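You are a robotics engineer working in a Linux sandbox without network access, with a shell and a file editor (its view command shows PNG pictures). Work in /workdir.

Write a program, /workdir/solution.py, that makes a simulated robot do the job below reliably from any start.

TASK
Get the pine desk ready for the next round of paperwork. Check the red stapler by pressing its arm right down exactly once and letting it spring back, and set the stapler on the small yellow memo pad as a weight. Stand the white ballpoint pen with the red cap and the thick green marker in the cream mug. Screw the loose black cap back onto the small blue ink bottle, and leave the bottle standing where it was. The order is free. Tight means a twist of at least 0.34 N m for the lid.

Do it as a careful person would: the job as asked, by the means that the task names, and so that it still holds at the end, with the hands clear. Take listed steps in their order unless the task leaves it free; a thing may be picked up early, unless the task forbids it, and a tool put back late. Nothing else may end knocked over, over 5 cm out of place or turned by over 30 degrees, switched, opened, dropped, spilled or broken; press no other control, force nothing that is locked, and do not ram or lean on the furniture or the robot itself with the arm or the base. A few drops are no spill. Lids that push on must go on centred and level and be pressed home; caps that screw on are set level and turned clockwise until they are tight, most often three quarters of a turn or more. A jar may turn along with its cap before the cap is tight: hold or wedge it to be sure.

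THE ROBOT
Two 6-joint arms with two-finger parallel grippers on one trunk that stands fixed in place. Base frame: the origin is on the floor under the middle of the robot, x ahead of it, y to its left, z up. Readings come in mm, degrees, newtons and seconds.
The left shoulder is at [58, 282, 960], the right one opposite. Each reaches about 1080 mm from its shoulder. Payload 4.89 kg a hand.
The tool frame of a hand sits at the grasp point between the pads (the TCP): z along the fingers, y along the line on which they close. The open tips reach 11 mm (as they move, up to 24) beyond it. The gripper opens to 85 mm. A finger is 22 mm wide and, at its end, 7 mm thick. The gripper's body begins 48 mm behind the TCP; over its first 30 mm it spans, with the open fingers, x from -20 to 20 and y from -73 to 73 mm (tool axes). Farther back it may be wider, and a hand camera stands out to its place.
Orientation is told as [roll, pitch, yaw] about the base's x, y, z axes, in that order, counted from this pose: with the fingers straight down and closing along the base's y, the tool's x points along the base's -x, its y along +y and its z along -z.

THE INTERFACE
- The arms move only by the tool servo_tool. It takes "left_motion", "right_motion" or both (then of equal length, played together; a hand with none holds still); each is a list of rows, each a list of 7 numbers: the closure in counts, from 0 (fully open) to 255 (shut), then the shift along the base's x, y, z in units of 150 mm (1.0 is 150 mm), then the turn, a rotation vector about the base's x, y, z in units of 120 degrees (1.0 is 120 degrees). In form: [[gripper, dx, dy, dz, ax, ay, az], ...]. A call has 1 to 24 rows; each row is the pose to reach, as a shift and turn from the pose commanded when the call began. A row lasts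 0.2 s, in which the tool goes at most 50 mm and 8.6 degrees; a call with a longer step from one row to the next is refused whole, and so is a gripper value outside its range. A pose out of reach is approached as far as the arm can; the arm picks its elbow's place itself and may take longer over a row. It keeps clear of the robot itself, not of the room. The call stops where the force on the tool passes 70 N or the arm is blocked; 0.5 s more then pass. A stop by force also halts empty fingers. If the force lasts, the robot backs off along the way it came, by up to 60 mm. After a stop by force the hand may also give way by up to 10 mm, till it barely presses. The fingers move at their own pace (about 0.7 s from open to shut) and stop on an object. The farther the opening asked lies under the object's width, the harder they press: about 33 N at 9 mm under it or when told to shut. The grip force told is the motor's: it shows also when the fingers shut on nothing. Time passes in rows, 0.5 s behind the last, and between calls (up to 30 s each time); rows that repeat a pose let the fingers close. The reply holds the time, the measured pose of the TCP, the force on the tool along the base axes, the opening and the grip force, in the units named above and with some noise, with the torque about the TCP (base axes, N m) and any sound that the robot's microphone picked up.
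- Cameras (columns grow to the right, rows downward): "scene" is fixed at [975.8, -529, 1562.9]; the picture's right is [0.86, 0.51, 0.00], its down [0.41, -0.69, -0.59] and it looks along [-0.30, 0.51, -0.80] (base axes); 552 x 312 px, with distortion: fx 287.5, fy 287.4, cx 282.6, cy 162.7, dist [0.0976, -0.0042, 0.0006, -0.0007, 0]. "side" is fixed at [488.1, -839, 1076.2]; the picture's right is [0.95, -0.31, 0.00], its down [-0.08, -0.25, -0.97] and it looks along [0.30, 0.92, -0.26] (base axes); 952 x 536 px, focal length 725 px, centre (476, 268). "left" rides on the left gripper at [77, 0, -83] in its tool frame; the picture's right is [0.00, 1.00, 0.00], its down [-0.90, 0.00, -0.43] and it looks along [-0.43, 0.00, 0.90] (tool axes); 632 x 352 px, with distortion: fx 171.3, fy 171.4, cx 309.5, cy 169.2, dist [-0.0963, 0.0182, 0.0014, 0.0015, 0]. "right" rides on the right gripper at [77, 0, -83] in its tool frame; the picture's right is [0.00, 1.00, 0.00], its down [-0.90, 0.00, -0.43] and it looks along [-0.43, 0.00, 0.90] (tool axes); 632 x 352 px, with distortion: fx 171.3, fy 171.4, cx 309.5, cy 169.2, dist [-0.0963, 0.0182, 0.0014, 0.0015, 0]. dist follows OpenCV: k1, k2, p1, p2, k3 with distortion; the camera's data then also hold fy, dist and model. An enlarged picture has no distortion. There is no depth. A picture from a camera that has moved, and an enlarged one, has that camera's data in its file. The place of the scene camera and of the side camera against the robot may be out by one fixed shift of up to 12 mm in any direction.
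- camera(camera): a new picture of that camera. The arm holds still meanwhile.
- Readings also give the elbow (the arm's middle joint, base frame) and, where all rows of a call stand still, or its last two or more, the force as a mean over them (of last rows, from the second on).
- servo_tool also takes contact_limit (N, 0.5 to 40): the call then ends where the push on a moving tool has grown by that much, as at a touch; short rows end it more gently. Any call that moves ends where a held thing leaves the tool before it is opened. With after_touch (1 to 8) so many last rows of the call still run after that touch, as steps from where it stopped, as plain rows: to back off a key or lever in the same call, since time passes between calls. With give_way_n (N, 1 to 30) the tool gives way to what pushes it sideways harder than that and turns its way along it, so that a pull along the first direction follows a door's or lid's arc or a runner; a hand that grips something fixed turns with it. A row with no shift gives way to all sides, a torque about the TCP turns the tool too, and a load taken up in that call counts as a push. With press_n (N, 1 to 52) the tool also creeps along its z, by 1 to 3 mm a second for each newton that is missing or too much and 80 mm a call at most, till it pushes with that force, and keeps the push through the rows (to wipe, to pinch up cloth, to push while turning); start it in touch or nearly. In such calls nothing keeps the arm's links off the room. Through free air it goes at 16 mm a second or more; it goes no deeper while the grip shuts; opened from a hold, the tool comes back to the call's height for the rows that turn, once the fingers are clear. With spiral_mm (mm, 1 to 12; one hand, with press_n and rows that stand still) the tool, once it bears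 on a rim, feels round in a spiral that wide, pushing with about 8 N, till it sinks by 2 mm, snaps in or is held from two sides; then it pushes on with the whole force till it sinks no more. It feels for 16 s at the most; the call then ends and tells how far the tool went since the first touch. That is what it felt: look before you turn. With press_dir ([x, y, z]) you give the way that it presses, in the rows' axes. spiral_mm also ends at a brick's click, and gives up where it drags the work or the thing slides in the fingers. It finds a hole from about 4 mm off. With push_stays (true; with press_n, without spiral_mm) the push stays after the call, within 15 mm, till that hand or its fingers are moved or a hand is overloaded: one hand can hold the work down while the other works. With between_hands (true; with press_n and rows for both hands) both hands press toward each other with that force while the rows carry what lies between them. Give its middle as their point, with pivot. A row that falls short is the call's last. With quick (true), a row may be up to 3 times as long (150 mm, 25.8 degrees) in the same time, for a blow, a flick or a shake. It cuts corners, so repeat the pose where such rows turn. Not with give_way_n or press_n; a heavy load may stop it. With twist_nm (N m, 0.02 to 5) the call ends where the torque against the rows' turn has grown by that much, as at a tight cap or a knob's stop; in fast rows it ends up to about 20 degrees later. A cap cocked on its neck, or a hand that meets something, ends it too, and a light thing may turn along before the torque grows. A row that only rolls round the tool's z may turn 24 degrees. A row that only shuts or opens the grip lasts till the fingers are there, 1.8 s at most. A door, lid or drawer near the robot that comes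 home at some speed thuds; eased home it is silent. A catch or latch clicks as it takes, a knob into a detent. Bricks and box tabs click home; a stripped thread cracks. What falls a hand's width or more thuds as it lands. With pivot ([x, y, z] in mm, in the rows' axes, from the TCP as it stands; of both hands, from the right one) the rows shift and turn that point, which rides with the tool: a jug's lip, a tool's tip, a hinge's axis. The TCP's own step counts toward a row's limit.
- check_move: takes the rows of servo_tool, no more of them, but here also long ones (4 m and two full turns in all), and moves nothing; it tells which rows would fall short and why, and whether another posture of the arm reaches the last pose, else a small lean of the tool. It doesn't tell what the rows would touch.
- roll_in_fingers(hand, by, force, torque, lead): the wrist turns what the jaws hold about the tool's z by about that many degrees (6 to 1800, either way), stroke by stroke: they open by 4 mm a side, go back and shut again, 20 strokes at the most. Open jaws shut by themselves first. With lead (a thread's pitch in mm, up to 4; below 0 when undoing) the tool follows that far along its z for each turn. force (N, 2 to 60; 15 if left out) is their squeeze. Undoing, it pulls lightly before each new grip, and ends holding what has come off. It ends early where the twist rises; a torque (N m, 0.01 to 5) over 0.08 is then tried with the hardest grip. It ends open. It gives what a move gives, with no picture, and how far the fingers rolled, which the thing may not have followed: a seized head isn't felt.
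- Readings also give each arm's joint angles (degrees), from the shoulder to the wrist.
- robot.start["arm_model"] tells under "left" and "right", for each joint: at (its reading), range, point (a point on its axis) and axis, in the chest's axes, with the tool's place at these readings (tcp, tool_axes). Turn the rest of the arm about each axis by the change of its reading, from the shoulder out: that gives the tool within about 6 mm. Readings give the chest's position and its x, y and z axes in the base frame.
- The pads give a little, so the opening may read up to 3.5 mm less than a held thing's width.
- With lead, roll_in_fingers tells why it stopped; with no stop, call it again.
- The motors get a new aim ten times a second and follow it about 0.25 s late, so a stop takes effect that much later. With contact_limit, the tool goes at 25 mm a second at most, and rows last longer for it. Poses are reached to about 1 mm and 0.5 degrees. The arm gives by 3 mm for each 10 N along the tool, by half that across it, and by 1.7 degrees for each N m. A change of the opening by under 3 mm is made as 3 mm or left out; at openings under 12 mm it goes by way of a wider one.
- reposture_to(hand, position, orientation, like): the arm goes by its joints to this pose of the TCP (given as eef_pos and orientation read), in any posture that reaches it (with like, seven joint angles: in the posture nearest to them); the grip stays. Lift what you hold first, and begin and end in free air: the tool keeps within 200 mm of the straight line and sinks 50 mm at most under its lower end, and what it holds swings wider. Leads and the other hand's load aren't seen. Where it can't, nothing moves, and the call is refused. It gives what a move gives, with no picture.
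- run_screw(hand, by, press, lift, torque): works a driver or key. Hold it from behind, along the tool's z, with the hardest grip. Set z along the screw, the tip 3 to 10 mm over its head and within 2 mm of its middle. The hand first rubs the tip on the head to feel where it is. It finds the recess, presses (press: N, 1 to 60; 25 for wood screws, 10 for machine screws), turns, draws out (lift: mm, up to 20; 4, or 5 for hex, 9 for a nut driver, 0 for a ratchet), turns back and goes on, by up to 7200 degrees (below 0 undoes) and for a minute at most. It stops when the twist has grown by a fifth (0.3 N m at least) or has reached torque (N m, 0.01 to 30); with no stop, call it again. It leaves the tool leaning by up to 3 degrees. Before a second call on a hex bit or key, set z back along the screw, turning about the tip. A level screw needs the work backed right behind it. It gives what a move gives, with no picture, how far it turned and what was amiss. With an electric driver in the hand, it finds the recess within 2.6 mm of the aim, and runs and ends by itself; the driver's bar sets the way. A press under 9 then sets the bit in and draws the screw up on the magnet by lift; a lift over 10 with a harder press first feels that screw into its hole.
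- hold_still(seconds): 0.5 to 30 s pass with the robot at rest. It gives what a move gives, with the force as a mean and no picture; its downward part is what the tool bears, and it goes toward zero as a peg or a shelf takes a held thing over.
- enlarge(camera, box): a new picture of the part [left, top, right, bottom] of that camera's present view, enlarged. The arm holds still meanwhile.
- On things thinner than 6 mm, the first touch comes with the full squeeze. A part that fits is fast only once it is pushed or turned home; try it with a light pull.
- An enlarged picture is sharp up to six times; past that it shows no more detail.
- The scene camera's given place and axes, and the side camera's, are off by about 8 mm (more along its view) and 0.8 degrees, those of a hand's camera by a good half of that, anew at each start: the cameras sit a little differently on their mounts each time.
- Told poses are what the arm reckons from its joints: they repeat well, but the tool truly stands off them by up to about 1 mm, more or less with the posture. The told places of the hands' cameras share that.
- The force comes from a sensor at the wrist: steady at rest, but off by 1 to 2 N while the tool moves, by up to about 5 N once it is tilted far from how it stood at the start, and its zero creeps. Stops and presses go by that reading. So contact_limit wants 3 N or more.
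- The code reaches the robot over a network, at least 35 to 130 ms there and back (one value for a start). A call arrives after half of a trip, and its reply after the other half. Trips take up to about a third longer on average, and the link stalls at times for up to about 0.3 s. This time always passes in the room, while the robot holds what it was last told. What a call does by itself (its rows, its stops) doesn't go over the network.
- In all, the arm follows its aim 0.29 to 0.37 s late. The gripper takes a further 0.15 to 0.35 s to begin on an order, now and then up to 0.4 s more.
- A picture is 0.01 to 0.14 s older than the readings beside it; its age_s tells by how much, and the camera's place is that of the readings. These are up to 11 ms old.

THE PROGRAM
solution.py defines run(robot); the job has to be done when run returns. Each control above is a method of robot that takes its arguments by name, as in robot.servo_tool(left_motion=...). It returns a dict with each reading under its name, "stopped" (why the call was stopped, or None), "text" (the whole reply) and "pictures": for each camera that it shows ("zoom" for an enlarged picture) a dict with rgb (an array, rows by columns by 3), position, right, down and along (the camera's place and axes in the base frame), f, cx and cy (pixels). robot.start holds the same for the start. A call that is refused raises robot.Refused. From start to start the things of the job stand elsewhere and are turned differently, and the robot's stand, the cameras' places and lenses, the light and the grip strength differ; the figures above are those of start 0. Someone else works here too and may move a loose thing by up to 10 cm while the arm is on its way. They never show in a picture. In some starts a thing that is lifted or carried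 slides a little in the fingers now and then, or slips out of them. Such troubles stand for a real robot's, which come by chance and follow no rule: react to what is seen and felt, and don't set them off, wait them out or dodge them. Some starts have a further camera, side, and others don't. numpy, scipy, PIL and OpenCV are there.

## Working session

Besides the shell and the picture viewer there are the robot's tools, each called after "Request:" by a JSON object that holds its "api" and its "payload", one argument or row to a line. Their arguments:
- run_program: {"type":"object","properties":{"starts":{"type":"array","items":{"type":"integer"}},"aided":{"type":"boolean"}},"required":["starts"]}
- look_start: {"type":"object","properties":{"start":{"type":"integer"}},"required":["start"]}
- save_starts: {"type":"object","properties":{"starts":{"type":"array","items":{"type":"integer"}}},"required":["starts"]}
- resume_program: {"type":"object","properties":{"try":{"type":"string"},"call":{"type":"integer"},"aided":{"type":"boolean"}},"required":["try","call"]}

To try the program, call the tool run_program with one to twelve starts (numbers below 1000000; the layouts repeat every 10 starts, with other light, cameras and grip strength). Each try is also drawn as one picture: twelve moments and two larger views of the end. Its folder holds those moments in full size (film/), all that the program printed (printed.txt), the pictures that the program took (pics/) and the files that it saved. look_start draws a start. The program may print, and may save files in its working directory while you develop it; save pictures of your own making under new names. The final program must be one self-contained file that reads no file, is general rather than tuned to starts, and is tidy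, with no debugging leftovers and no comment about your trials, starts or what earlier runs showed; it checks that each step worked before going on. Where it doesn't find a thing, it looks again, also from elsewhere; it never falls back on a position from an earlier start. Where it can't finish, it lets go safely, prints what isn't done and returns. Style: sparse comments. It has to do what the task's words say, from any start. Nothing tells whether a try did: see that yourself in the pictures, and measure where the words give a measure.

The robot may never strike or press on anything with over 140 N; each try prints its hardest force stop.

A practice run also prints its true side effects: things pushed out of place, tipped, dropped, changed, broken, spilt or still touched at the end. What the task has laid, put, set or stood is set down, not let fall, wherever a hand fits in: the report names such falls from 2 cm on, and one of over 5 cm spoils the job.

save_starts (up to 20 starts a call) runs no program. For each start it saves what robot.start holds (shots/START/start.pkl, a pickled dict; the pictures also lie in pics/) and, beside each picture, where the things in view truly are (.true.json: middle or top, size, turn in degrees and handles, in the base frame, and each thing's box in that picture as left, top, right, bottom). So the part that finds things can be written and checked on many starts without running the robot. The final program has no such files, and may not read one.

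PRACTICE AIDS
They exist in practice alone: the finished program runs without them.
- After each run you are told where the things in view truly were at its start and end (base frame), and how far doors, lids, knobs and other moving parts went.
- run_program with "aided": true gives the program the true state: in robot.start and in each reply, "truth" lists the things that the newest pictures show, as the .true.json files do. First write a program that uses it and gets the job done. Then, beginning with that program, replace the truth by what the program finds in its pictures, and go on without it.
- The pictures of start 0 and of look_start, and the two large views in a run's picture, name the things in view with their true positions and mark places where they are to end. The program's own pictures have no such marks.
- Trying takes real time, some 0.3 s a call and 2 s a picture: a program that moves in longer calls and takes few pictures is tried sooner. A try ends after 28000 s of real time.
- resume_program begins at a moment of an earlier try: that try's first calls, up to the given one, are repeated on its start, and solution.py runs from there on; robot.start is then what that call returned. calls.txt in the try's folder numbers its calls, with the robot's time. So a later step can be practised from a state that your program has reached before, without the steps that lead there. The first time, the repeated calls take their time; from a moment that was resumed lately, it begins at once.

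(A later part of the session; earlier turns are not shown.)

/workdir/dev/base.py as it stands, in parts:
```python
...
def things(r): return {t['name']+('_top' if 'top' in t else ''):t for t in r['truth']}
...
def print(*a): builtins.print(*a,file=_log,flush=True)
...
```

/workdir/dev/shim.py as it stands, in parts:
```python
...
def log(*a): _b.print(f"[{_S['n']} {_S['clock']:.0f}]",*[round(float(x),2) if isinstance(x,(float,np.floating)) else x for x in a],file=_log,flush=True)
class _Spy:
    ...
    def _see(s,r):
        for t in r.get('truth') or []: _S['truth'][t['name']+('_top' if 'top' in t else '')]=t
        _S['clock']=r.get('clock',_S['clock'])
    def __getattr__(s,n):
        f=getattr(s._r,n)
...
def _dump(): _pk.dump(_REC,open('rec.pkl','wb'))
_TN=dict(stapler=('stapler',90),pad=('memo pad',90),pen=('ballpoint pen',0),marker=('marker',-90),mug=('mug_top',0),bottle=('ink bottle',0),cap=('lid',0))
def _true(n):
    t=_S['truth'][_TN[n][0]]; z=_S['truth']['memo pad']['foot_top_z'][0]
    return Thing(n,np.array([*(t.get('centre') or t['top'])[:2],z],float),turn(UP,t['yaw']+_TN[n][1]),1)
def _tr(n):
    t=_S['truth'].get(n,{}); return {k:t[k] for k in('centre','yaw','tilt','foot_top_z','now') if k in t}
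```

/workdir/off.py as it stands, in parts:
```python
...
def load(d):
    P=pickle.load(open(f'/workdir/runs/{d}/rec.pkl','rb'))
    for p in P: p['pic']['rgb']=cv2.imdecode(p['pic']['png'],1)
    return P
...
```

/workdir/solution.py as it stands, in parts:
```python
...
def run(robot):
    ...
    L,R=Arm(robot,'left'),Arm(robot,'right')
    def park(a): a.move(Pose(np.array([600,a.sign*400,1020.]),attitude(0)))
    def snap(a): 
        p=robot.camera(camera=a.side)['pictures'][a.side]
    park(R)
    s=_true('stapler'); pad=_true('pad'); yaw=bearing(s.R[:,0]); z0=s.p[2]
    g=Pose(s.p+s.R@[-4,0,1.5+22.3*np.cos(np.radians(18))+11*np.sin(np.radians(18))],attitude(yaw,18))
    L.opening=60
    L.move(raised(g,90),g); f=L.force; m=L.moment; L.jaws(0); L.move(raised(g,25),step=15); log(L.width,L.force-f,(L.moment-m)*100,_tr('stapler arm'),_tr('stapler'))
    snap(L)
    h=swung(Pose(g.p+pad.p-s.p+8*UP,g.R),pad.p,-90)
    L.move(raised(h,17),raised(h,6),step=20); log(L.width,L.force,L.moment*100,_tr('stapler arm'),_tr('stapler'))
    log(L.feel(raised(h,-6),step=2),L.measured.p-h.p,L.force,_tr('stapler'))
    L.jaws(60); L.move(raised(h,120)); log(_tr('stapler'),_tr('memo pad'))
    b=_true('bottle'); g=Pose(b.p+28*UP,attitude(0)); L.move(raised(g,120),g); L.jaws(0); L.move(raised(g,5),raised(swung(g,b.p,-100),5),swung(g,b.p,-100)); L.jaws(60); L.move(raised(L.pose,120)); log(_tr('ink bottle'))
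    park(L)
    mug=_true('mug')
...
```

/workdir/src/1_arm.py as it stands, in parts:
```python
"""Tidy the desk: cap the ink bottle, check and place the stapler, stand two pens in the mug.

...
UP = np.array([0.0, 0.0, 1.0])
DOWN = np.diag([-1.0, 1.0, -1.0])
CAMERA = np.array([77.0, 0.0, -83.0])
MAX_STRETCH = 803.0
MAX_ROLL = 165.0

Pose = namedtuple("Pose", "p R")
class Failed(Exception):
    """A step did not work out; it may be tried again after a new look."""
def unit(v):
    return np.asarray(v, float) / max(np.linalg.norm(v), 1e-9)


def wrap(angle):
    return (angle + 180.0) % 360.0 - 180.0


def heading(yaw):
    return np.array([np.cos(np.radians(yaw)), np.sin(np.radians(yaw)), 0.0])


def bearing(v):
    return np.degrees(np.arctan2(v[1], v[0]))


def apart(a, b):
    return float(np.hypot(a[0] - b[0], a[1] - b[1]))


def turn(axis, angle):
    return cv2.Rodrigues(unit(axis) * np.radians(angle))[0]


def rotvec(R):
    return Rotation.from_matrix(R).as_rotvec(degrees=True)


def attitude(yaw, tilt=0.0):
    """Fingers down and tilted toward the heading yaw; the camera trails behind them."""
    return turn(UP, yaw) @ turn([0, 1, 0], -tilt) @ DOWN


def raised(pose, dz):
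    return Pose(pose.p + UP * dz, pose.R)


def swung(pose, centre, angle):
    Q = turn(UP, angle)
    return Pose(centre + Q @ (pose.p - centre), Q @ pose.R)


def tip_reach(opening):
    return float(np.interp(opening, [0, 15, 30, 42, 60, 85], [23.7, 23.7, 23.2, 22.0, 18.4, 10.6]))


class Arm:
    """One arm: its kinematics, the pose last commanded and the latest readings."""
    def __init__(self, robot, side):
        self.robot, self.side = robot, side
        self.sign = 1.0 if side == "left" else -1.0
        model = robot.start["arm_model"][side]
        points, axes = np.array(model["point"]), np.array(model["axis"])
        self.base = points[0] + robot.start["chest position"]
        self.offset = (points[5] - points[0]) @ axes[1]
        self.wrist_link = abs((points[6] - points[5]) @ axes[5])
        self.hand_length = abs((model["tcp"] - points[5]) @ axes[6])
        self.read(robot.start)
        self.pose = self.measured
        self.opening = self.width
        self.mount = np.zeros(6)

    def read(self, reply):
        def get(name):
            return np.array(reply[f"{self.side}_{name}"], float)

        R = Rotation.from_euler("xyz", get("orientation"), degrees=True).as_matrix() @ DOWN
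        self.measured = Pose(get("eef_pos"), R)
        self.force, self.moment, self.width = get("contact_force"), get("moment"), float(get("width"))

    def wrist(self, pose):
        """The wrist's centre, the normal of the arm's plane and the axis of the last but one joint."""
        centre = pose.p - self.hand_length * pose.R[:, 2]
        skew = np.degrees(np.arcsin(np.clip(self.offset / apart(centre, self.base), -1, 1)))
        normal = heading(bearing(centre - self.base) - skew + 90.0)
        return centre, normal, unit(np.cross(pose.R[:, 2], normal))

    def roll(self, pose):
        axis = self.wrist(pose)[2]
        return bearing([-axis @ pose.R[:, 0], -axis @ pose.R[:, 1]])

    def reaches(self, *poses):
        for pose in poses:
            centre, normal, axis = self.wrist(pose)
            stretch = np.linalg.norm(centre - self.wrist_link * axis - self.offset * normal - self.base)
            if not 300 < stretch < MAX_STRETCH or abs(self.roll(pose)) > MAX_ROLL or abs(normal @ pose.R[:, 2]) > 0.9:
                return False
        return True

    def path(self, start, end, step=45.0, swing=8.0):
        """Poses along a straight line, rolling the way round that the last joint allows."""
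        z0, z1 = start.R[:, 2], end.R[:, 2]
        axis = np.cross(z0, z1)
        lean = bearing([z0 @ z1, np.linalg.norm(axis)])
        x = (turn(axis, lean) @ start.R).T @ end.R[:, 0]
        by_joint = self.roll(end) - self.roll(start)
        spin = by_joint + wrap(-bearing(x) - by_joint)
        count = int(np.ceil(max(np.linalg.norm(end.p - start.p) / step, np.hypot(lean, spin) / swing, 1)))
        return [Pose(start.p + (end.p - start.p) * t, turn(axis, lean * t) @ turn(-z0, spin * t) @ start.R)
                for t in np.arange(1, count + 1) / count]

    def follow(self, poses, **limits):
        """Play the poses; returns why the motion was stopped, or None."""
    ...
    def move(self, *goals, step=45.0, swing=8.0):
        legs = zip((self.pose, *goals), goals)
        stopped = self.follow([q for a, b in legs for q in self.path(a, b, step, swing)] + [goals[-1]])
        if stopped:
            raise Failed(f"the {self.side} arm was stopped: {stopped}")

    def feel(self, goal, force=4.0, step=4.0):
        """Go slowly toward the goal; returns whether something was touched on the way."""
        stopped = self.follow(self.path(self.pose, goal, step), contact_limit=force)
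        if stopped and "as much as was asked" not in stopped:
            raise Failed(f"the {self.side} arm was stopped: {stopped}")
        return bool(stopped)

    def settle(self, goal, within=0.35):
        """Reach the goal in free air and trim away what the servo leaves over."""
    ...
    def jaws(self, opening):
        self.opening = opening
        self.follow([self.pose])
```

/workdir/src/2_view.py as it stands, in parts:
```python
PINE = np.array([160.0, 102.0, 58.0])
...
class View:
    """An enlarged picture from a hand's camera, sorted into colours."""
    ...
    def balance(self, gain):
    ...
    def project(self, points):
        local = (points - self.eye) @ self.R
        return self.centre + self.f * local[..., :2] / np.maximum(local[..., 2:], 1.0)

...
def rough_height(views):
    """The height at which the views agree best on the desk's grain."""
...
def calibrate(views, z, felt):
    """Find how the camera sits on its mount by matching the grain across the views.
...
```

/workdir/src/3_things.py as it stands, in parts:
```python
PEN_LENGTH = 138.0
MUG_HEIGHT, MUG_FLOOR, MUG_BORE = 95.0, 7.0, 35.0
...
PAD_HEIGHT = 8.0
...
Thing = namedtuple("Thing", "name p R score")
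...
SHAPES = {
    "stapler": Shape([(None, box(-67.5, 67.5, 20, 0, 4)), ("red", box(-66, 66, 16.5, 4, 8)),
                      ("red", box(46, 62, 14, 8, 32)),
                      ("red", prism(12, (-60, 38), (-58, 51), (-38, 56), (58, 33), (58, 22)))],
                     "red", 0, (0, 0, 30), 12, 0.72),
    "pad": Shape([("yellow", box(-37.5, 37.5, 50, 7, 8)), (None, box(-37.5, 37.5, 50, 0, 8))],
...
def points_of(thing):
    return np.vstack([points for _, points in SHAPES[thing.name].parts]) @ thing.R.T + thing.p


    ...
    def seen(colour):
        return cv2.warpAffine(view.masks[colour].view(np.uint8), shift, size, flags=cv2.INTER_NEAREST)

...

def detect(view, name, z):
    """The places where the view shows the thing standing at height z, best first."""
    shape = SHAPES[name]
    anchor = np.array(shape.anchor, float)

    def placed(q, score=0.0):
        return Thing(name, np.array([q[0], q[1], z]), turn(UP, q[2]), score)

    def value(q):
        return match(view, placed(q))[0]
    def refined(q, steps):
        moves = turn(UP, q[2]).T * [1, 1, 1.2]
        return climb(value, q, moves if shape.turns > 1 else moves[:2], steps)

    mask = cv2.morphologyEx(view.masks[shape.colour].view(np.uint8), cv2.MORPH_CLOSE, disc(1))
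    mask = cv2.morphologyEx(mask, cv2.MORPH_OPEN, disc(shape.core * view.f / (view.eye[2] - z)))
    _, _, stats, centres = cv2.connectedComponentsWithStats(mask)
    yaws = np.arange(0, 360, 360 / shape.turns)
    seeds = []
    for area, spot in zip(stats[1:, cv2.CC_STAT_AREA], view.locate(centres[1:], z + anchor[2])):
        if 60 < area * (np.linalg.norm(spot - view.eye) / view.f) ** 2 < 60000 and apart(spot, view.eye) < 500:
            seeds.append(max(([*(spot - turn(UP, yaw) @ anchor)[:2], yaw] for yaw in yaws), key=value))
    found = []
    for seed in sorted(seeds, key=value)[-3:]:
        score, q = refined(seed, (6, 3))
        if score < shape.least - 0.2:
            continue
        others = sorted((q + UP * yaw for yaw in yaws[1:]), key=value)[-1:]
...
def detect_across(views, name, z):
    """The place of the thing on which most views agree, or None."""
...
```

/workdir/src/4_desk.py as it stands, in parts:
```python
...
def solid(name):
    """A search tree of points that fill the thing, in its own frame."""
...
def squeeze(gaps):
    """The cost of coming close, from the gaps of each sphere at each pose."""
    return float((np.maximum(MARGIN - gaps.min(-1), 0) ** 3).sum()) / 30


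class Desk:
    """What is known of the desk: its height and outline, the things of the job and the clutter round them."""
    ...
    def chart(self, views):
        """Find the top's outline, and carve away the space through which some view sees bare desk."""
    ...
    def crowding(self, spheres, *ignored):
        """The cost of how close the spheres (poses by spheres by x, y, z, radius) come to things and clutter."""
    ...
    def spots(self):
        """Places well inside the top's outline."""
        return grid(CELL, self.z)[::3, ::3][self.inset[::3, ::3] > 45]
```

View /workdir/v/b.png

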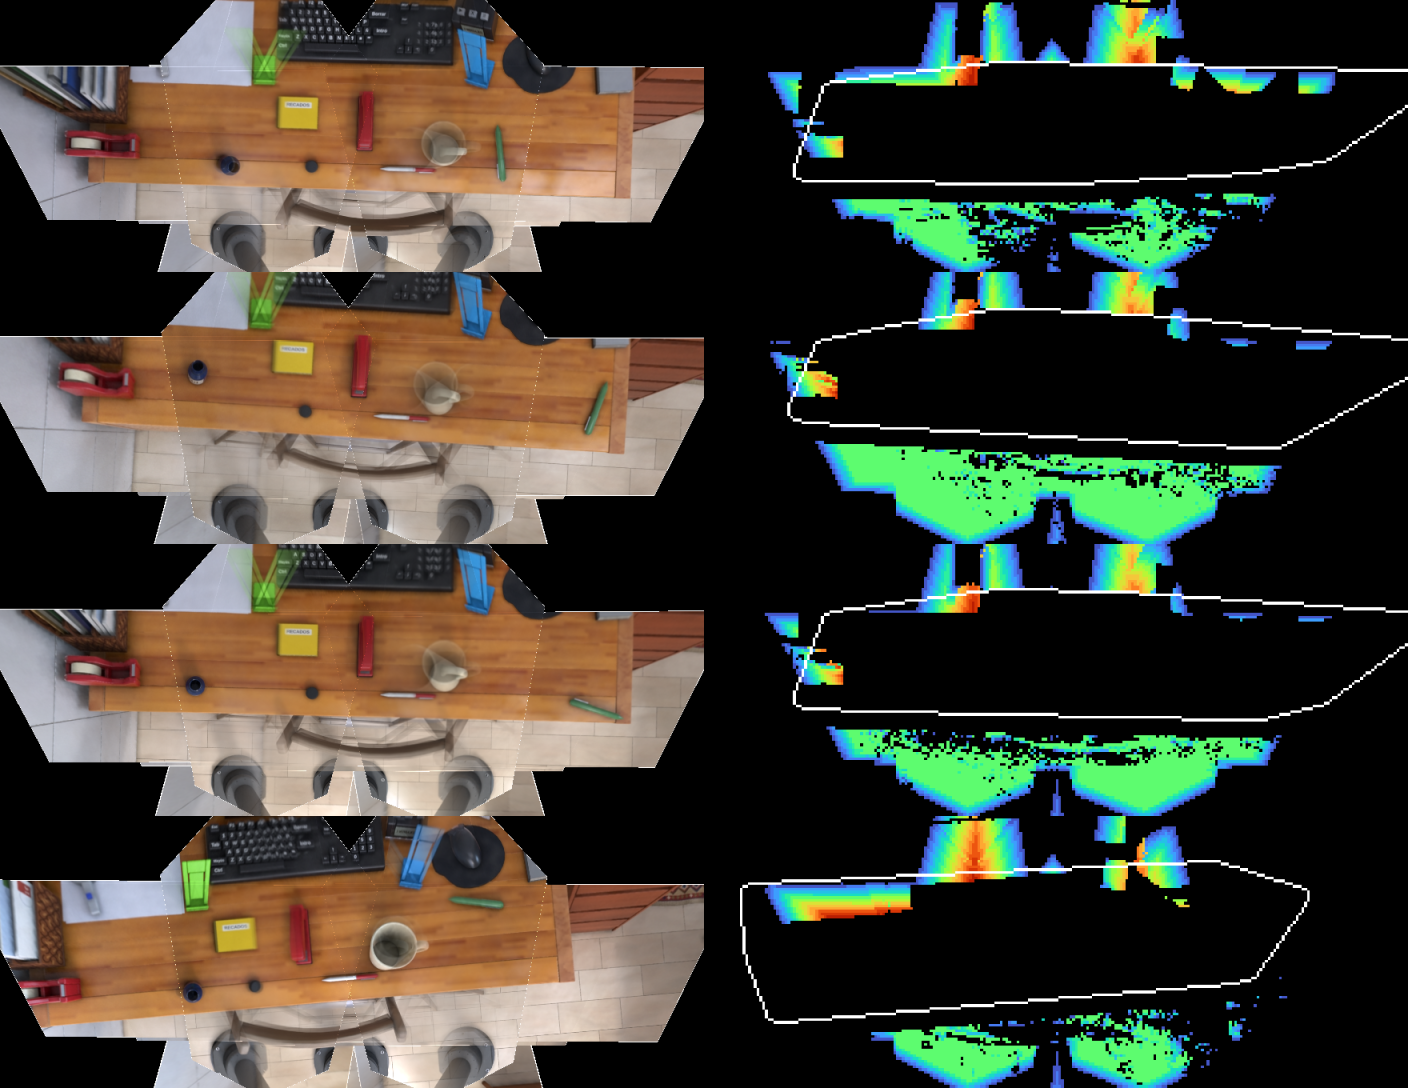

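```bash
cd /workdir && python3 - <<'E'
s=open('src/1_arm.py').read()
s=s.replace('''CAMERA = np.array([77.0, 0.0, -83.0])
''','''CAMERA = np.array([77.0, 0.0, -83.0])
CAMERA_AXES = np.array([[0.0, -0.903, -0.43], [1.0, 0.0, 0.0], [0.0, -0.43, 0.903]])
''')
s=s.replace('''def tip_reach(opening):''','''def compose(frame, local):
    return Pose(frame.p + frame.R @ local.p, frame.R @ local.R)


def inverse(pose):
    return Pose(-pose.p @ pose.R, pose.R.T)


def tip_reach(opening):''')
s=s.replace('''        self.mount = np.zeros(6)
''','''        self.load = None
''')
s=s.replace('''    def path(self, start, end''','''    def drawn_in(self, pose):
        """The pose, pulled toward the shoulder as far as it takes to reach it."""
        inward = heading(bearing(self.base - pose.p))
        nearer = (Pose(pose.p + inward * pull, pose.R) for pull in range(0, 200, 10))
        return next(filter(self.reaches, nearer), pose)

    def spheres(self, pose, opening):
        """Spheres (x, y, z, radius) that fill the hand, its wrist and what it carries."""
        tip, pad = tip_reach(opening), opening / 2
        finger = np.array([(6, pad + 4, tip - 5, 5), (-6, pad + 4, tip - 5, 5), (0, pad + 7, tip - 22, 11),
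                           (0, pad + 16, tip - 48, 15), (0, 48, -62, 21), (0, 20, -70, 22)])
        body = [(0, 0, -125, 42), (0, 0, -190, 45), (-40, 0, -102, 26), (83, 0, -100, 22)]
        hand = np.vstack([finger, finger * [1, -1, 1, 1], body, *([self.load.spheres] if self.load else [])])
        hand[:, :3] = hand[:, :3] @ pose.R.T + pose.p
        centre, normal, axis = self.wrist(pose)
        links = np.cumsum([centre, -self.wrist_link * axis, -self.offset * normal], axis=0)
        return np.vstack([hand, np.c_[links, [58] * 3]])

    def path(self, start, end''')
open('src/1_arm.py','w').write(s)

s=open('src/3_things.py').read()
s=s.replace('''def detect(view, name, z):
    """The places where the view shows the thing standing at height z, best first."""''','''def detect(view, name, z, hint=None):
    """The places where the view shows the thing standing at height z, best first."""''')
s=s.replace('''    seeds = []
''','''    seeds = [[*hint.p[:2], bearing(hint.R[:, 0])]] if hint else []
''')
open('src/3_things.py','w').write(s)
E
cat >> src/2_view.py <<'E'


class Camera:
    """The camera on one hand."""

    def __init__(self, robot, side):
        self.robot, self.side = robot, side
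        picture = robot.start["pictures"][side]
        self.f, self.centre = picture["f"], np.array([picture["cx"], picture["cy"]])
        self.mount, self.gain = np.zeros(6), np.ones(3)

    @staticmethod
    def slopes(pose, points):
        local = ((points - pose.p) @ pose.R - CAMERA) @ CAMERA_AXES
        return local[:, :2] / np.maximum(local[:, 2:], 1.0)

    def shoot(self, low=(-1.04, -0.99), high=(1.04, 0.16)):
        """An enlarged picture between these slopes; by default all that the fingers leave free."""
        corners = np.maximum(self.centre + self.f * np.array([low, high]), 0)
        reply = self.robot.enlarge(camera=self.side, box=np.int64(corners).ravel().tolist())
        return View(reply["pictures"]["zoom"], self.mount, self.gain)
E
cat > src/5_hands.py <<'E'


LEAN = 22.0
SURVEY = ((810, 330, 1000, 10, 14), (790, 130, 1020, 0, 8), (810, -60, 1000, -10, 16),
          (830, 170, 975, 60, 15), (860, 330, 975, -65, 15))
WIDTHS = {"stapler": 40.0, "bottle": 44.0, "cap": 30.0, "pen": 10.0, "marker": 15.0}

# grip: the tool's pose in the frame of the thing, which was taken up at origin
Load = namedtuple("Load", "origin grip spheres")


def pinch(name, point, yaw, tilt, clearance):
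    """The grip, in the thing's frame, that points at the point and keeps the fingertips so far above its foot."""
    R, slant = attitude(yaw, tilt), np.radians(abs(tilt))
    back = tip_reach(WIDTHS[name]) + 11.0 * np.tan(slant) - (point[2] - clearance) / np.cos(slant)
    return Pose(point - back * R[:, 2], R)


def grips(name):
    """The ways to take the thing, each with its cost."""
    if name == "stapler":
        return [(abs(tilt), pinch(name, 6 * UP, yaw, tilt, 1.5)) for yaw in (0, 180) for tilt in range(-24, 25, 8)]
    if name == "bottle":
        return [(tilt, pinch(name, 18 * UP, yaw, tilt, 5.0)) for yaw in range(0, 360, 30) for tilt in (0, 12, 24, 36)]
    if name == "cap":
        return [(9 * tilt, pinch(name, 6 * UP, yaw, tilt, 1.5)) for yaw in range(0, 360, 30) for tilt in (0, 12, 24)]
    return [(2 * abs(tilt + 15), pinch(name, 48 * heading(yaw) + WIDTHS[name] / 2 * UP, yaw, tilt, 0.8))
            for yaw in (0, 180) for tilt in (0, -15, -30)]


def spheres_of(name, frame):
    points = solid(name).data
    points = points[::len(points) // 150 + 1]
    return np.c_[points @ frame.R.T + frame.p, [4.0] * len(points)]


def height_of(name):
    return solid(name).maxes[2]


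def cheapest(options, further_cost, what):
    """Of options (cost, *choice), the choice that costs least once its further cost is added."""
    least, best = np.inf, None
    for cost, *choice in sorted(options, key=lambda option: option[0]):
        if cost >= least:
            break
        cost += further_cost(*choice)
        if cost < least:
            least, best = cost, choice
    if best is None:
        raise Failed(f"found no way to {what}")
    return best


class Hands:
    """Both arms at the desk: looking, moving about, taking up and setting down."""

    def __init__(self, robot):
        self.arms = self.left, self.right = Arm(robot, "left"), Arm(robot, "right")
        self.cameras = {arm: Camera(robot, arm.side) for arm in self.arms}
        self.desk = Desk()
        self.surveys = 0
        self.snags = []

    def other(self, arm):
        return self.left if arm is self.right else self.right

    def strain(self, arm, poses, opening, *ignored):
        """The cost of having the hand at these poses; infinite where it cannot reach them."""
        if not arm.reaches(*poses):
            return np.inf
        spheres = np.array([arm.spheres(pose, opening) for pose in poses])
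        cost = self.desk.crowding(spheres, *ignored)
        other = self.other(arm)
        if other.load:
            mine, theirs = spheres.reshape(-1, 4), other.spheres(other.pose, other.width)
            theirs = theirs[theirs[:, 3] > 12]
            gaps = cdist(mine[:, :3], theirs[:, :3]) - mine[:, 3:] - theirs[:, 3]
            cost += 3 * squeeze(gaps.reshape(len(poses), -1))
        return cost

    def park(self, arm):
        rest = Pose(np.array([520.0, 360.0 * arm.sign, 1030.0]), attitude(0))
        if np.allclose(arm.pose.p, rest.p):
            return
        if self.desk.clutter is None:
            arm.move(rest)
        else:
            arm.move(*self.route(arm, rest))

    def route(self, arm, goal):
        """Waypoints to the goal that keep clear of everything; a load goes round rather than over."""
        start = arm.pose
        across = heading(bearing(goal.p - start.p) + 90)

        def waypoints(lift, detour):
            level = min(start.p[2], goal.p[2]) + lift
            up, over = (arm.drawn_in(raised(end, max(level - end.p[2], 0))) for end in (start, goal))
            between = [up, *arm.path(up, over)]
            middle = between[len(between) // 2]
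            aside = [Pose(middle.p + detour * across, middle.R)] if detour else []
            return [up] * int(level > start.p[2]) + aside + [over] * int(level > goal.p[2]) + [goal]

        def cost(lift, detour):
            ends = waypoints(lift, detour)
            poses = [pose for a, b in zip([start, *ends], ends) for pose in arm.path(a, b, 18.0, 12.0)]
            spheres = np.array([arm.spheres(pose, arm.width) for pose in poses])
            return self.strain(arm, poses, arm.width) + squeeze(spheres[..., 2] - spheres[..., 3] - self.desk.z)

        toll = 1.0 if arm.load else 0.2
        options = [(toll * lift + 0.3 * abs(detour), lift, detour)
                   for lift in (0, 15, 35, 60, 90, 130, 180) for detour in (0, -50, 50, -110, 110)]
        return waypoints(*cheapest(options, cost, f"move the {arm.side} hand"))

    def travel(self, arm, goal):
        if not self.other(arm).load:
            self.park(self.other(arm))
        arm.move(*self.route(arm, goal), step=25.0 if arm.load else 40.0)

    def tour(self, arm):
        """Pictures of the arm's half of the desk, from other places each time."""
        self.park(self.other(arm))
        if self.surveys:
            self.park(arm)
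        arm.opening = 85.0
        outward = (140 if arm is self.right else 0) - 50 * (self.surveys % 3)
        views = []
        for x, y, z, yaw, tilt in SURVEY:
            arm.move(arm.drawn_in(Pose(np.array([x, arm.sign * (y + outward), z]), attitude(arm.sign * yaw, tilt))))
            views.append(self.cameras[arm].shoot())
        return views

    def take_stock(self, views, names):
        for name in names:
            self.desk.things.pop(name, None)
            if thing := detect_across(views, name, self.desk.z):
                self.desk.things[name] = thing
        self.desk.chart(views)

    def get_bearings(self):
        """Look over the desk, feel its height and learn how each camera sits and sees."""
        tours = {arm: self.tour(arm) for arm in (self.right, self.left)}
        heights = []
        for arm, views in tours.items():
            gain = self.cameras[arm].gain = PINE / np.median(np.vstack([v.rgb[v.masks["pine"]] for v in views]), axis=0)
            for view in views:
                view.balance(gain)
            heights.append(calibrate(views, rough_height(views), felt=False)[1])
        self.desk.z = np.mean(heights)
        self.desk.chart(sum(tours.values(), []))
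        self.desk.z = self.touch_desk(self.left)
        for arm, views in tours.items():
            self.cameras[arm].mount = calibrate(views, self.desk.z, felt=True)[0]
        self.take_stock(sum(tours.values(), []), SHAPES)
        self.surveys = 1

    def touch_desk(self, arm):
        options = [(0.2 * apart(spot, (800, 150)), Pose(spot + tip_reach(0) * UP, attitude(0))) for spot in self.desk.spots()]
        pose, = cheapest(options, lambda q: self.strain(arm, [q], 40.0), "touch the desk")
        arm.opening = 0.0
        self.travel(arm, raised(pose, 25))
        if not arm.feel(raised(pose, -20), 3.0, 3.0):
            raise Failed("did not feel the desk")
        z = arm.measured.p[2] - tip_reach(0)
        arm.move(raised(arm.pose, 40))
        return z

    def survey(self, names):
        self.take_stock(self.tour(self.right) + self.tour(self.left), names)
        self.surveys += 1

    def view_of(self, arm, thing, pose):
        """A close picture of the thing, taken from as near the pose as fingers and load allow."""
        camera, points = self.cameras[arm], points_of(thing)
        hidden = 0.42 if arm.load and arm.load.origin.name == "stapler" else 0.0

        def cost(shift):
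            stand = Pose(pose.p + shift, pose.R)
            u, v = camera.slopes(stand, points).T
            if v.min() < -0.9 or v.max() > -0.02 or abs(u).max() > 1.2 or (hidden and max(u.min(), -u.max()) < hidden):
                return np.inf
            return self.strain(arm, [stand], arm.width)

        steps = range(-160, 161, 20)
        shifts = map(np.array, itertools.product(steps, steps, (0, 30, 60, 100, 150)))
        shift, = cheapest([(np.linalg.norm(shift), shift) for shift in shifts], cost, f"see the {thing.name}")
        self.travel(arm, Pose(pose.p + shift, pose.R))
        slopes = camera.slopes(arm.pose, points)
        return camera.shoot(slopes.min(0) - 0.16, slopes.max(0) + 0.16)

    def inspect(self, arm, thing, pose):
        """Find the thing anew from close by, also if it has been moved a little."""
        found = detect(self.view_of(arm, thing, pose), thing.name, thing.p[2], thing)
        found = found or detect(self.cameras[arm].shoot(), thing.name, thing.p[2])
        found = [new for new in found if apart(new.p, thing.p) < 130]
        if not found:
            del self.desk.things[thing.name]
            raise Failed(f"the {thing.name} is no longer where it was seen")
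        self.desk.things[thing.name] = found[0]
        return found[0]

    def aim(self, thing, hover, plan):
        """Plan a pose at the thing and look from above it, until the look bears the plan out."""
        for _ in range(4):
            arm, pose = plan(thing)
            thing, old = self.inspect(arm, thing, raised(pose, hover)), thing
            if apart(thing.p, old.p) < 8:
                return plan(thing)
        raise Failed(f"the {thing.name} does not stay in one place")

    def straddle(self, arm, pose, hover, opening):
        """Lower the open fingers round a thing."""
        arm.opening = opening
        self.travel(arm, raised(pose, hover))
        if arm.feel(pose, step=5.0):
            if arm.pose.p[2] > pose.p[2] + 4:
                self.snags.append(pose)
                raise Failed(f"the {arm.side} hand met something on its way down")
            arm.move(raised(arm.pose, 1.5))

    def shut_on(self, arm, name):
        arm.jaws(0.0)
        if abs(arm.width - WIDTHS[name]) > 4.5:
            raise Failed(f"the fingers did not close on the {name}")

    def let_go(self, arm):
        arm.jaws(min(arm.width + 20, 85))
        arm.load = None

    def pick(self, thing, targets=()):
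        """Take the thing up in a grip that also suits one of the targets (cost, pose); returns the arm."""
        name = thing.name
        hover, opening = height_of(name) + 16, WIDTHS[name] + 22

        def plan(seen):
            def cost(arm, grip):
                pose = compose(seen, grip)
                onward = min((toll for toll, target in targets if arm.reaches(raised(compose(target, grip), 20))),
                             default=np.inf if targets else 0)
                snagged = sum(np.allclose(pose.p, p, atol=5) and np.allclose(pose.R, R, atol=0.3) for p, R in self.snags)
                return (onward + 300 * snagged + 0.1 * abs(arm.roll(pose))
                        + self.strain(arm, [pose, raised(pose, hover)], opening, name))

            options = [(toll + 0.3 * apart(seen.p, arm.base), arm, grip) for arm in self.arms for toll, grip in grips(name)]
            arm, grip = cheapest(options, cost, f"take the {name}")
            arm.opening = opening
            return arm, compose(seen, grip)

        arm, pose = self.aim(thing, hover, plan)
        self.straddle(arm, pose, hover, opening)
        self.shut_on(arm, name)
        thing = self.desk.things.pop(name)
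        grip = compose(inverse(thing), arm.measured)
        arm.load = Load(thing, grip, spheres_of(name, inverse(grip)))
        arm.move(raised(arm.pose, 20), step=10.0)
        return arm

    def landing(self, arm, targets):
        """The hand's pose that brings its load to the best of the targets."""
        options = [(toll, compose(target, arm.load.grip)) for toll, target in targets]
        options = [(toll + 0.05 * np.linalg.norm(rotvec(pose.R @ arm.pose.R.T)), pose) for toll, pose in options]
        return cheapest(options, lambda pose: self.strain(arm, [pose, raised(pose, 20)], arm.width + 20, "pad"),
                        f"set the {arm.load.origin.name} down")[0]

    def set_down(self, arm, pose):
        self.travel(arm, raised(pose, 20))
        if not arm.feel(raised(pose, -5), step=3.0):
            raise Failed(f"found nothing to set the {arm.load.origin.name} on")
        self.leave(arm)

    def leave(self, arm):
        name = arm.load.origin.name
        self.desk.things[name] = Thing(name, *compose(arm.measured, inverse(arm.load.grip)), 1.0)
        self.let_go(arm)
        arm.move(arm.drawn_in(raised(arm.pose, height_of(name) + 16)))
E
cat > src/6_job.py <<'E'


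TIGHT, TIGHT_ENOUGH = 0.5, 0.41
CAP_SEAT = 48.0
STROKE, TIGHTENING_STROKE = 110.0, 60.0


def any_turn(place):
    return [(0, Pose(place, turn(UP, yaw))) for yaw in range(0, 360, 30)]


def arc(pose, centre, angle):
    return [swung(pose, centre, part) for part in np.linspace(0, angle, int(abs(angle) / 7.5) + 2)]


def standing(view, name, mug):
    """The pen or marker as it leans in the mug, seen from above, or None."""
    shape, best = SHAPES[name], None
    along = np.linspace(-64, -24 if name == "pen" else 55, 12)
    mask = view.masks[shape.colour].astype(float)
    for top, foot, reach, end in itertools.product(range(0, 360, 8), range(100, 261, 16), (30, 21, 10), (1, -1)):
        low = mug.p + MUG_FLOOR * UP + reach * heading(top + foot)
        axis = unit(mug.p + MUG_HEIGHT * UP + (MUG_BORE - 6) * heading(top) - low)
        middle = low + axis * PEN_LENGTH / 2
        pixels = view.project(middle + np.outer(along, end * axis))
        score = ndimage.map_coordinates(mask, pixels.T[::-1], order=1).mean()
        if score > (best.score if best else 0.55):
            side = unit(np.cross(UP, axis))
            R = np.column_stack([axis, side, np.cross(axis, side)])
            best = Thing(name, middle - R[:, 2] * WIDTHS[name] / 2, R, score)
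    return best


class Job(Hands):
    """The steps of the job. Each may be run again after it failed."""

    def __init__(self, robot):
        super().__init__(robot)
        self.loose = set(SHAPES)
        self.bottle_home = None
        self.pressed = False

    def find(self, name):
        if name not in self.desk.things:
            self.survey(self.loose)
        if name not in self.desk.things:
            raise Failed(f"the {name} is nowhere to be seen")
        return self.desk.things[name]

    def overhead(self, thing):
        """An arm and a pose of it from which its camera looks down on the thing."""
        arm = min(self.arms, key=lambda arm: apart(arm.base, thing.p))
        R = attitude(bearing(thing.p - arm.base))
        return arm, arm.drawn_in(Pose(thing.p + 285 * UP - R @ CAMERA, R))

    def move_bottle(self, place):
        bottle = self.find("bottle")
        if apart(bottle.p, place) > 5:
            arm = self.pick(bottle, any_turn(place))
            self.set_down(arm, self.landing(arm, any_turn(place)))

    def station(self, toll, yaws, cost):
        """Have the bottle stand where cost(place, yaw) is low, moving it if that is worth the toll; returns the yaw."""
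        bottle = self.find("bottle")
        options = [(0.2 * abs(yaw), bottle.p, yaw) for yaw in yaws]
        for spot in self.desk.spots():
            if self.desk.crowding(spheres_of("bottle", Pose(spot, bottle.R))[None], "bottle") == 0:
                options += [(toll + 0.2 * (apart(spot, bottle.p) + abs(yaw)), spot, yaw) for yaw in yaws]
        place, yaw = cheapest(options, cost, "work on the bottle")
        self.move_bottle(place)
        return yaw

    def start_cap(self):
        """Set the cap on the neck and run it down the thread with one hand."""
        if self.bottle_home is None:
            self.bottle_home = self.find("bottle").p

        def stroke_cost(arm, grip, place, yaw):
            start = compose(Pose(place + CAP_SEAT * UP, turn(UP, yaw)), grip)
            poses = [raised(start, 20), *arc(start, place, -STROKE)[::3]]
            return self.strain(arm, poses, 50.0, "bottle", "cap") + 0.1 * abs(arm.roll(poses[4]))

        upright, yaws = pinch("cap", 6 * UP, 0, 0, 1.5), range(-180, 180, 20)
        self.station(1000, yaws, lambda *at: min(stroke_cost(arm, upright, *at) for arm in self.arms))
        arm = self.pick(self.find("cap"), any_turn(self.find("bottle").p + CAP_SEAT * UP))
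        grip = arm.load.grip

        def plan(bottle):
            yaw, = cheapest([(0, yaw) for yaw in yaws], lambda yaw: stroke_cost(arm, grip, bottle.p, yaw), "turn the cap")
            return arm, compose(Pose(bottle.p + CAP_SEAT * UP, turn(UP, yaw)), grip)

        self.seat_cap(*self.aim(self.find("bottle"), 20, plan))
        self.run_down(arm)

    def seat_cap(self, arm, pose):
        self.travel(arm, raised(pose, 20))
        around = [radius * heading(yaw) for radius, step in ((0, 360), (2.0, 60), (4.0, 30)) for yaw in range(0, 360, step)]
        for shift in around:
            trial = Pose(pose.p + shift, pose.R)
            arm.settle(raised(trial, 8))
            touched = arm.feel(raised(trial, -4), step=2.0)
            log('seat', shift, touched, arm.measured.p - pose.p, arm.force, _tr('lid'), _tr('ink bottle'))
            if touched and arm.measured.p[2] < pose.p[2] + 2.2:
                return
        raise Failed("the cap did not go onto the neck")

    def run_down(self, arm):
        start, sunk = arm.pose, 0.0
        centre = compose(start, inverse(arm.load.grip)).p
        self.desk.things["bottle"] = self.find("bottle")._replace(p=np.r_[centre[:2], self.desk.z])
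        arm.load = None
        self.loose.discard("cap")
        for press in (5, 5, 8, 8, 11):
            poses = arc(raised(start, -press), centre, -STROKE)
            arm.move(poses[0])
            before = arm.measured.p[2]
            arm.move(*poses)
            sunk += before - arm.measured.p[2]
            log('stroke', sunk, arm.force, arm.moment * 100, _tr('lid'), _tr('ink bottle'))
            arm.move(raised(arm.pose, press - 2))
            self.let_go(arm)
            if sunk > 1.8:
                break
            arm.move(start)
            self.shut_on(arm, "cap")
        self.let_go(arm)
        arm.move(arm.drawn_in(raised(arm.pose, 25)))

    def tighten_cap(self):
        """Hold the bottle with the right hand and tighten the cap with the left, the two leaning apart."""
        def poses(place, yaw):
            frame = Pose(place, turn(UP, yaw))
            return compose(frame, pinch("bottle", 21 * UP, 80, 45, 5.5)), compose(frame, pinch("cap", 52 * UP, -70, 35, 40.0))

        def cost(place, yaw):
            hold, twist = poses(place, yaw)
            return (self.strain(self.right, [hold, raised(hold, 70)], 64.0, "bottle")
                    + self.strain(self.left, [raised(twist, 35), *arc(twist, place, -TIGHTENING_STROKE)[::3]], 52.0, "bottle"))

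        yaw = self.station(60, range(-45, 46, 15), cost)
        self.right.opening = 64.0
        self.straddle(*self.aim(self.find("bottle"), 70, lambda bottle: (self.right, poses(bottle.p, yaw)[0])), 70, 64.0)
        self.shut_on(self.right, "bottle")
        bottle = self.find("bottle")
        self.right.load = Load(bottle, compose(inverse(bottle), self.right.pose), np.empty((0, 4)))
        self.straddle(self.left, poses(bottle.p, yaw)[1], 35, 52.0)
        self.wring(self.left, bottle.p)
        for arm in self.arms:
            self.let_go(arm)
            arm.move(Pose(arm.pose.p - 70 * arm.pose.R[:, 2], arm.pose.R), step=25.0)

    def wring(self, arm, centre):
        def twist(arm=arm):
            return arm.moment[2] + np.cross(arm.measured.p - centre, arm.force)[2] / 1000

        start = arm.pose
        for _ in range(12):
            arm.move(start, start)
            zero, felt, most, turned = twist(), 0.0, 0.0, 0.0
            self.shut_on(arm, "cap")
            while felt < TIGHT and turned < TIGHTENING_STROKE:
                turned = min(turned + np.clip((TIGHT - felt) / 0.045, 3, 10), TIGHTENING_STROKE)
                arm.move(*[swung(start, centre, -turned)] * 2)
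                felt = twist() - zero
                most = max(most, felt)
                log('wring', turned, felt, zero, arm.force, _tr('lid'), _tr('ink bottle'))
            if most >= TIGHT_ENOUGH:
                return
            self.let_go(arm)
        raise Failed("the cap does not get tight")

    def return_bottle(self):
        if self.bottle_home is None:
            return
        self.move_bottle(self.bottle_home)
        bottle = self.find("bottle")
        arm, pose = self.overhead(bottle)
        if apart(self.inspect(arm, bottle, pose).p, self.bottle_home) > 8:
            raise Failed("the bottle is not back in its place")

    def press_stapler(self):
        """Push the arm down in one go, step by step, until it gives no more."""
        def plan(stapler):
            options = [(abs(tilt) + 0.3 * apart(stapler.p, arm.base), arm,
                        compose(stapler, Pose([-42, 0, 56] - tip_reach(0) * R[:, 2], R)))
                       for arm in self.arms for yaw in (0, 180) for tilt in (0, -8, 8, -16, 16) for R in [attitude(yaw, tilt)]]
            return cheapest(options, lambda arm, pose: 0.1 * abs(arm.roll(pose))
                            + self.strain(arm, [raised(pose, 20), raised(pose, -12)], 0.0, "stapler"), "press the stapler")

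        if self.pressed:
            return
        arm, top = self.aim(self.find("stapler"), 20, plan)
        forward = -self.find("stapler").R[:, 0]
        arm.opening = 0.0
        self.travel(arm, raised(top, 20))
        arm.move(raised(top, 5))
        rest, travel = arm.force[2], -5.0
        while not self.pressed and travel < 20 and arm.force[2] - rest < 56:
            depth = top.p[2] - arm.pose.p[2] + 3.5
            arm.move(Pose(top.p - depth * UP + 0.3 * max(travel, 0) * forward, top.R))
            gave = top.p[2] - arm.measured.p[2] - travel
            travel += gave
            self.pressed = travel > 7 and gave < 0.5
            log('press', travel, arm.force, _tr('stapler arm'))
        arm.move(raised(top, 20), step=10.0)
        if not self.pressed:
            raise Failed("the stapler's arm did not come to its stop")

    def weigh_pad(self):
        def targets(pad):
            return [(40 * abs(heading(yaw)[0]), compose(pad, Pose(PAD_HEIGHT * UP, turn(UP, yaw)))) for yaw in range(0, 360, 30)]

        places = targets(self.find("pad"))
        arm = self.pick(self.find("stapler"), places)
        self.set_down(*self.aim(self.find("pad"), 14, lambda pad: (arm, self.landing(arm, targets(pad)))))
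        stapler = self.find("stapler")
        if apart(self.inspect(arm, stapler, arm.pose).p, self.find("pad").p) > 15:
            raise Failed("the stapler is not on the pad")
        self.loose -= {"stapler", "pad"}

    def stand_in_mug(self, name):
        self.find("mug")
        arm = self.pick(self.find(name))
        grip = arm.load.grip
        outward = -np.sign(grip.p[0]) * heading(0)
        tip = (outward * PEN_LENGTH / 2 + WIDTHS[name] / 2 * UP - grip.p) @ grip.R
        tilt = np.degrees(np.arccos(outward @ grip.R[:, 2])) - LEAN

        def way_in(low):
            high = Pose(low.p + 108 * UP + 16 * heading(bearing(low.R[:, 2])), low.R)
            return [high, *arm.path(high, low, 28.0)]

        def plan(mug):
            options = [(abs(side) + 0.1 * abs(yaw), Pose(mug.p + turn(UP, yaw) @ [-16, side, MUG_FLOOR] - R @ tip, R))
                       for yaw in range(-90, 91, 15) for side in (0, -9, 9, -17, 17) for R in [attitude(yaw, tilt)]]
            return arm, cheapest(options, lambda low: self.strain(arm, way_in(low), arm.width + 20, "mug"), "reach the mug")[0]

        _, low = self.aim(self.find("mug"), 108, plan)
        self.travel(arm, way_in(low)[0])
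        touched = arm.feel(low, 3.0, 5.0)
        log('insert', touched, arm.measured.p - low.p, arm.force, _tr(_TN[name][0]))
        if touched and arm.pose.p[2] > low.p[2] + 20:
            raise Failed(f"the {name} did not go into the mug")
        self.let_go(arm)
        arm.move(Pose(arm.pose.p - 50 * low.R[:, 2], low.R), step=20.0)
        mug = self.find("mug")
        arm, pose = self.overhead(mug)
        leaning = standing(self.view_of(arm, mug, pose), name, mug)
        log('standing', leaning and (leaning.p, leaning.R[:, 0] * 100, leaning.score), _tr(_TN[name][0]))
        if not leaning:
            raise Failed(f"the {name} is not in the mug")
        self.desk.things[name] = leaning
        self.loose.discard(name)

    def recover(self):
        """Put back what is held and lift both hands clear."""
        for arm in self.arms:
            arm.jaws(arm.opening)
            if arm.load and arm.width > 4:
                self.set_down(arm, compose(arm.load.origin, arm.load.grip))
            else:
                self.let_go(arm)
                arm.follow(arm.path(arm.pose, arm.drawn_in(raised(arm.pose, 60)), 20.0))
            self.park(arm)

    def attempt(self, step, tries=4):
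        for _ in range(tries):
            try:
                step()
                return True
            except Failed as why:
                print(why)
                log('FAILED', why)
                self.recover()
        return False


def run(robot):
    job = Job(robot)
    if not job.attempt(job.get_bearings):
        print("Not done: nothing, as the desk was not found")
        return
    done = {
        "the cap is not screwed tight": job.attempt(job.start_cap) and job.attempt(job.tighten_cap),
        "the ink bottle is not in its place": job.attempt(job.return_bottle),
        "the stapler is not checked": job.attempt(job.press_stapler),
        "the stapler is not on the memo pad": job.attempt(job.weigh_pad),
        "the marker is not in the mug": job.attempt(lambda: job.stand_in_mug("marker")),
        "the pen is not in the mug": job.attempt(lambda: job.stand_in_mug("pen")),
    }
    for arm in job.arms:
        job.park(arm)
    print("\n".join(f"Not done: {lack}" for lack, ok in done.items() if not ok) or "The desk is ready.")
E
cat > dev/wrap.py <<'E'

_run=run
def _wrap(cls,n,post):
    f=getattr(cls,n)
    def g(*a,**k):
        t=_t.process_time(); r=f(*a,**k); post(r,_t.process_time()-t,*a); return r
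    setattr(cls,n,g)
def _err(t):
    if not _S['truth'] or _TN[t.name][0] not in _S['truth']: return (t.name,t.p,round(t.score,2))
    u=_true(t.name); return f"{t.name} {t.p-u.p} {wrap(bearing(t.R[:,0])-bearing(u.R[:,0]))*(SHAPES[t.name].turns>1):.0f} s{t.score:.2f}"
def _ps(q): 
    z=q.R[:,2]; return f"{np.int64(np.round(q.p))} y{bearing(q.R[:,1])-90:.0f} t{np.degrees(np.arcsin(-q.R[2,0])):.0f}"
_wrap(Hands,'inspect',lambda r,t,s,arm,*a:log('inspect',arm.side[0],_ps(arm.pose),_err(r),f'cpu{t:.1f}'))
_wrap(Hands,'take_stock',lambda r,t,s,*a:log('stock',[_err(x) for x in s.desk.things.values()],f'cpu{t:.1f}'))
_wrap(Hands,'touch_desk',lambda r,t,s,arm:log('touch',arm.pose.p,r,'vision',s.desk.z,_tr('memo pad').get('foot_top_z')))
_wrap(Hands,'get_bearings',lambda r,t,s:log('mounts',[c.mount for c in s.cameras.values()],f'cpu{t:.1f}'))
_wrap(Hands,'shut_on',lambda r,t,s,arm,n:log('shut',n,arm.side[0],_ps(arm.pose),arm.width,arm.force,_S.get('ff')))
_wrap(Hands,'route',lambda r,t,s,arm,g:(len(r)>1 and arm.load or t>1.5) and log('route',arm.side[0],_ps(arm.pose),[_ps(q) for q in r],f'cpu{t:.1f}'))
_wrap(Hands,'set_down',lambda r,t,s,arm,p:log('set down',_ps(p)))
def _shot(r,t,s,*a):
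    _REC.append(dict(pic=dict(png=cv2.imencode('.png',r.raw)[1],f=r.f,cx=r.centre[0]+.5,cy=r.centre[1]+.5,position=r.told.p,right=r.told.R[:,0],down=r.told.R[:,1],along=r.told.R[:,2]),side=s.side,tag='close' if a else 'survey',truth=dict(_S['truth']),n=_S['n'],mount=s.mount,gain=s.gain))
_wrap(Camera,'shoot',_shot)
def run(robot):
    try: _run(_Spy(robot))
    finally:
        _dump()
        if _S['truth']: log('END',*[f"\n  {n} {_tr(n)}" for n in('lid','ink bottle','stapler','memo pad','marker','ballpoint pen','mug')])
E
python3 - <<'E'
s=open('/workdir/dev/shim.py').read()
s=s.replace("        _S['clock']=r.get('clock',_S['clock'])","        _S['clock']=r.get('clock',_S['clock'])\n        if 'left_finger_force' in r: _S['ff']=(r['left_finger_force'],r['right_finger_force'])")
open('/workdir/dev/shim.py','w').write(s)
E
cat > mk <<'E'
#!/bin/bash
cd /workdir; cat src/*.py dev/shim.py dev/wrap.py $@ > solution.py; python3 -m py_compile solution.py
E
chmod +x mk; ./mk
```

```text
(no output)
```

Request:
{"api": "run_program", "payload": {
  "starts": [0],
  "aided": true
}}

```text
start 0: the program ran to its end; ended at 622 s after 345 calls; force stops 0; side effects: mug tipped; mug was pushed out of place; picture: runs/010_start0/film.png
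truly, at the start (base frame, mm): stapler arm middle [843.0, -35.0, 784.0], turned to -0.0 degrees (shut 0.0, open 7.0); stapler middle [849.0, -35.0, 765.0], turned -92.0 degrees; memo pad middle [874.0, 134.0, 752.0], turned -92.0 degrees; ballpoint pen middle [736.0, -140.0, 752.0], turned 88.0 degrees; mug top [783.0, -233.0, 755.0], turned -92.0 degrees; marker middle [777.0, -373.0, 755.0], turned 96.0 degrees; ink bottle middle [748.0, 312.0, 774.0], turned -30.0 degrees; mug middle [782.0, -251.0, 795.0], turned -92.0 degrees; lid middle [743.0, 98.0, 753.0], turned -92.0 degrees; green phone stand back rest middle [981.0, 218.0, 798.0], turned to 27.0 degrees (shut 10.0, open 84.0); green phone stand middle [982.0, 218.0, 755.0], turned -92.0 degrees; tape dispenser middle [790.0, 601.0, 779.0], turned 178.0 degrees; blue phone stand back rest middle [975.0, -324.0, 798.0], turned to 27.0 degrees (shut 10.0, open 84.0); tape roll middle [791.0, 638.0, 787.0], turned -92.0 degrees
truly, at the end (base frame, mm): stapler arm middle [875.0, 140.0, 792.0], turned to -0.0 degrees (shut 0.0, open 7.0); stapler middle [875.0, 134.0, 773.0], turned 178.0 degrees; memo pad middle [874.0, 134.0, 752.0], turned -92.0 degrees; ballpoint pen middle [734.0, -140.0, 752.0], turned 0.0 degrees; mug top [811.0, -227.0, 786.0], turned -142.0 degrees; marker middle [774.0, -360.0, 755.0], turned 94.0 degrees; ink bottle middle [747.0, 313.0, 774.0], turned -28.0 degrees; lid middle [747.0, 313.0, 799.0], turned 111.0 degrees; mug middle [823.0, -269.0, 778.0], turned -142.0 degrees; tape dispenser middle [790.0, 601.0, 779.0], turned 178.0 degrees
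truly, parts that move: stapler arm turns from 0 (shut) to 7 (open) degrees: -0 at the start, -0 to 7.3 on the way, -0 at the end; green phone stand back rest turns from 10 (shut) to 84 (open) degrees: 27 at the start, 27 to 27 on the way, 27 at the end; blue phone stand back rest turns from 10 (shut) to 84 (open) degrees: 27 at the start, 27 to 27 on the way, 27 at the end; memo holder jaw turns from 0 (shut) to 25 (open) degrees: -0 at the start, -0 to -0 on the way, -0 at the end; answering machine page key slides from 0 (shut) to 2 (open) mm: -0 at the start, -0 to -0 on the way, -0 at the end; mouse left button slides from 0 (shut) to 2 (open) mm: -0 at the start, -0 to -0 on the way, -0 at the end; mouse right button slides from 0 (shut) to 2 (open) mm: -0 at the start, -0 to -0 on the way, -0 at the end; keyboard number pad zero key slides from 0 (shut) to 3 (open) mm: -0 at the start, -0 to -0 on the way, -0 at the end
the left hand met something on its way down
the left hand met something on its way down
the left hand met something on its way down
the left hand met something on its way down
the mug is no longer where it was seen
the right hand met something on its way down
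the right hand met something on its way down
the right hand met something on its way down
the mug is no longer where it was seen
the mug is no longer where it was seen
found no way to reach the mug
found no way to reach the mug
Not done: the cap is not screwed tight
Not done: the marker is not in the mug
Not done: the pen is not in the mug
```

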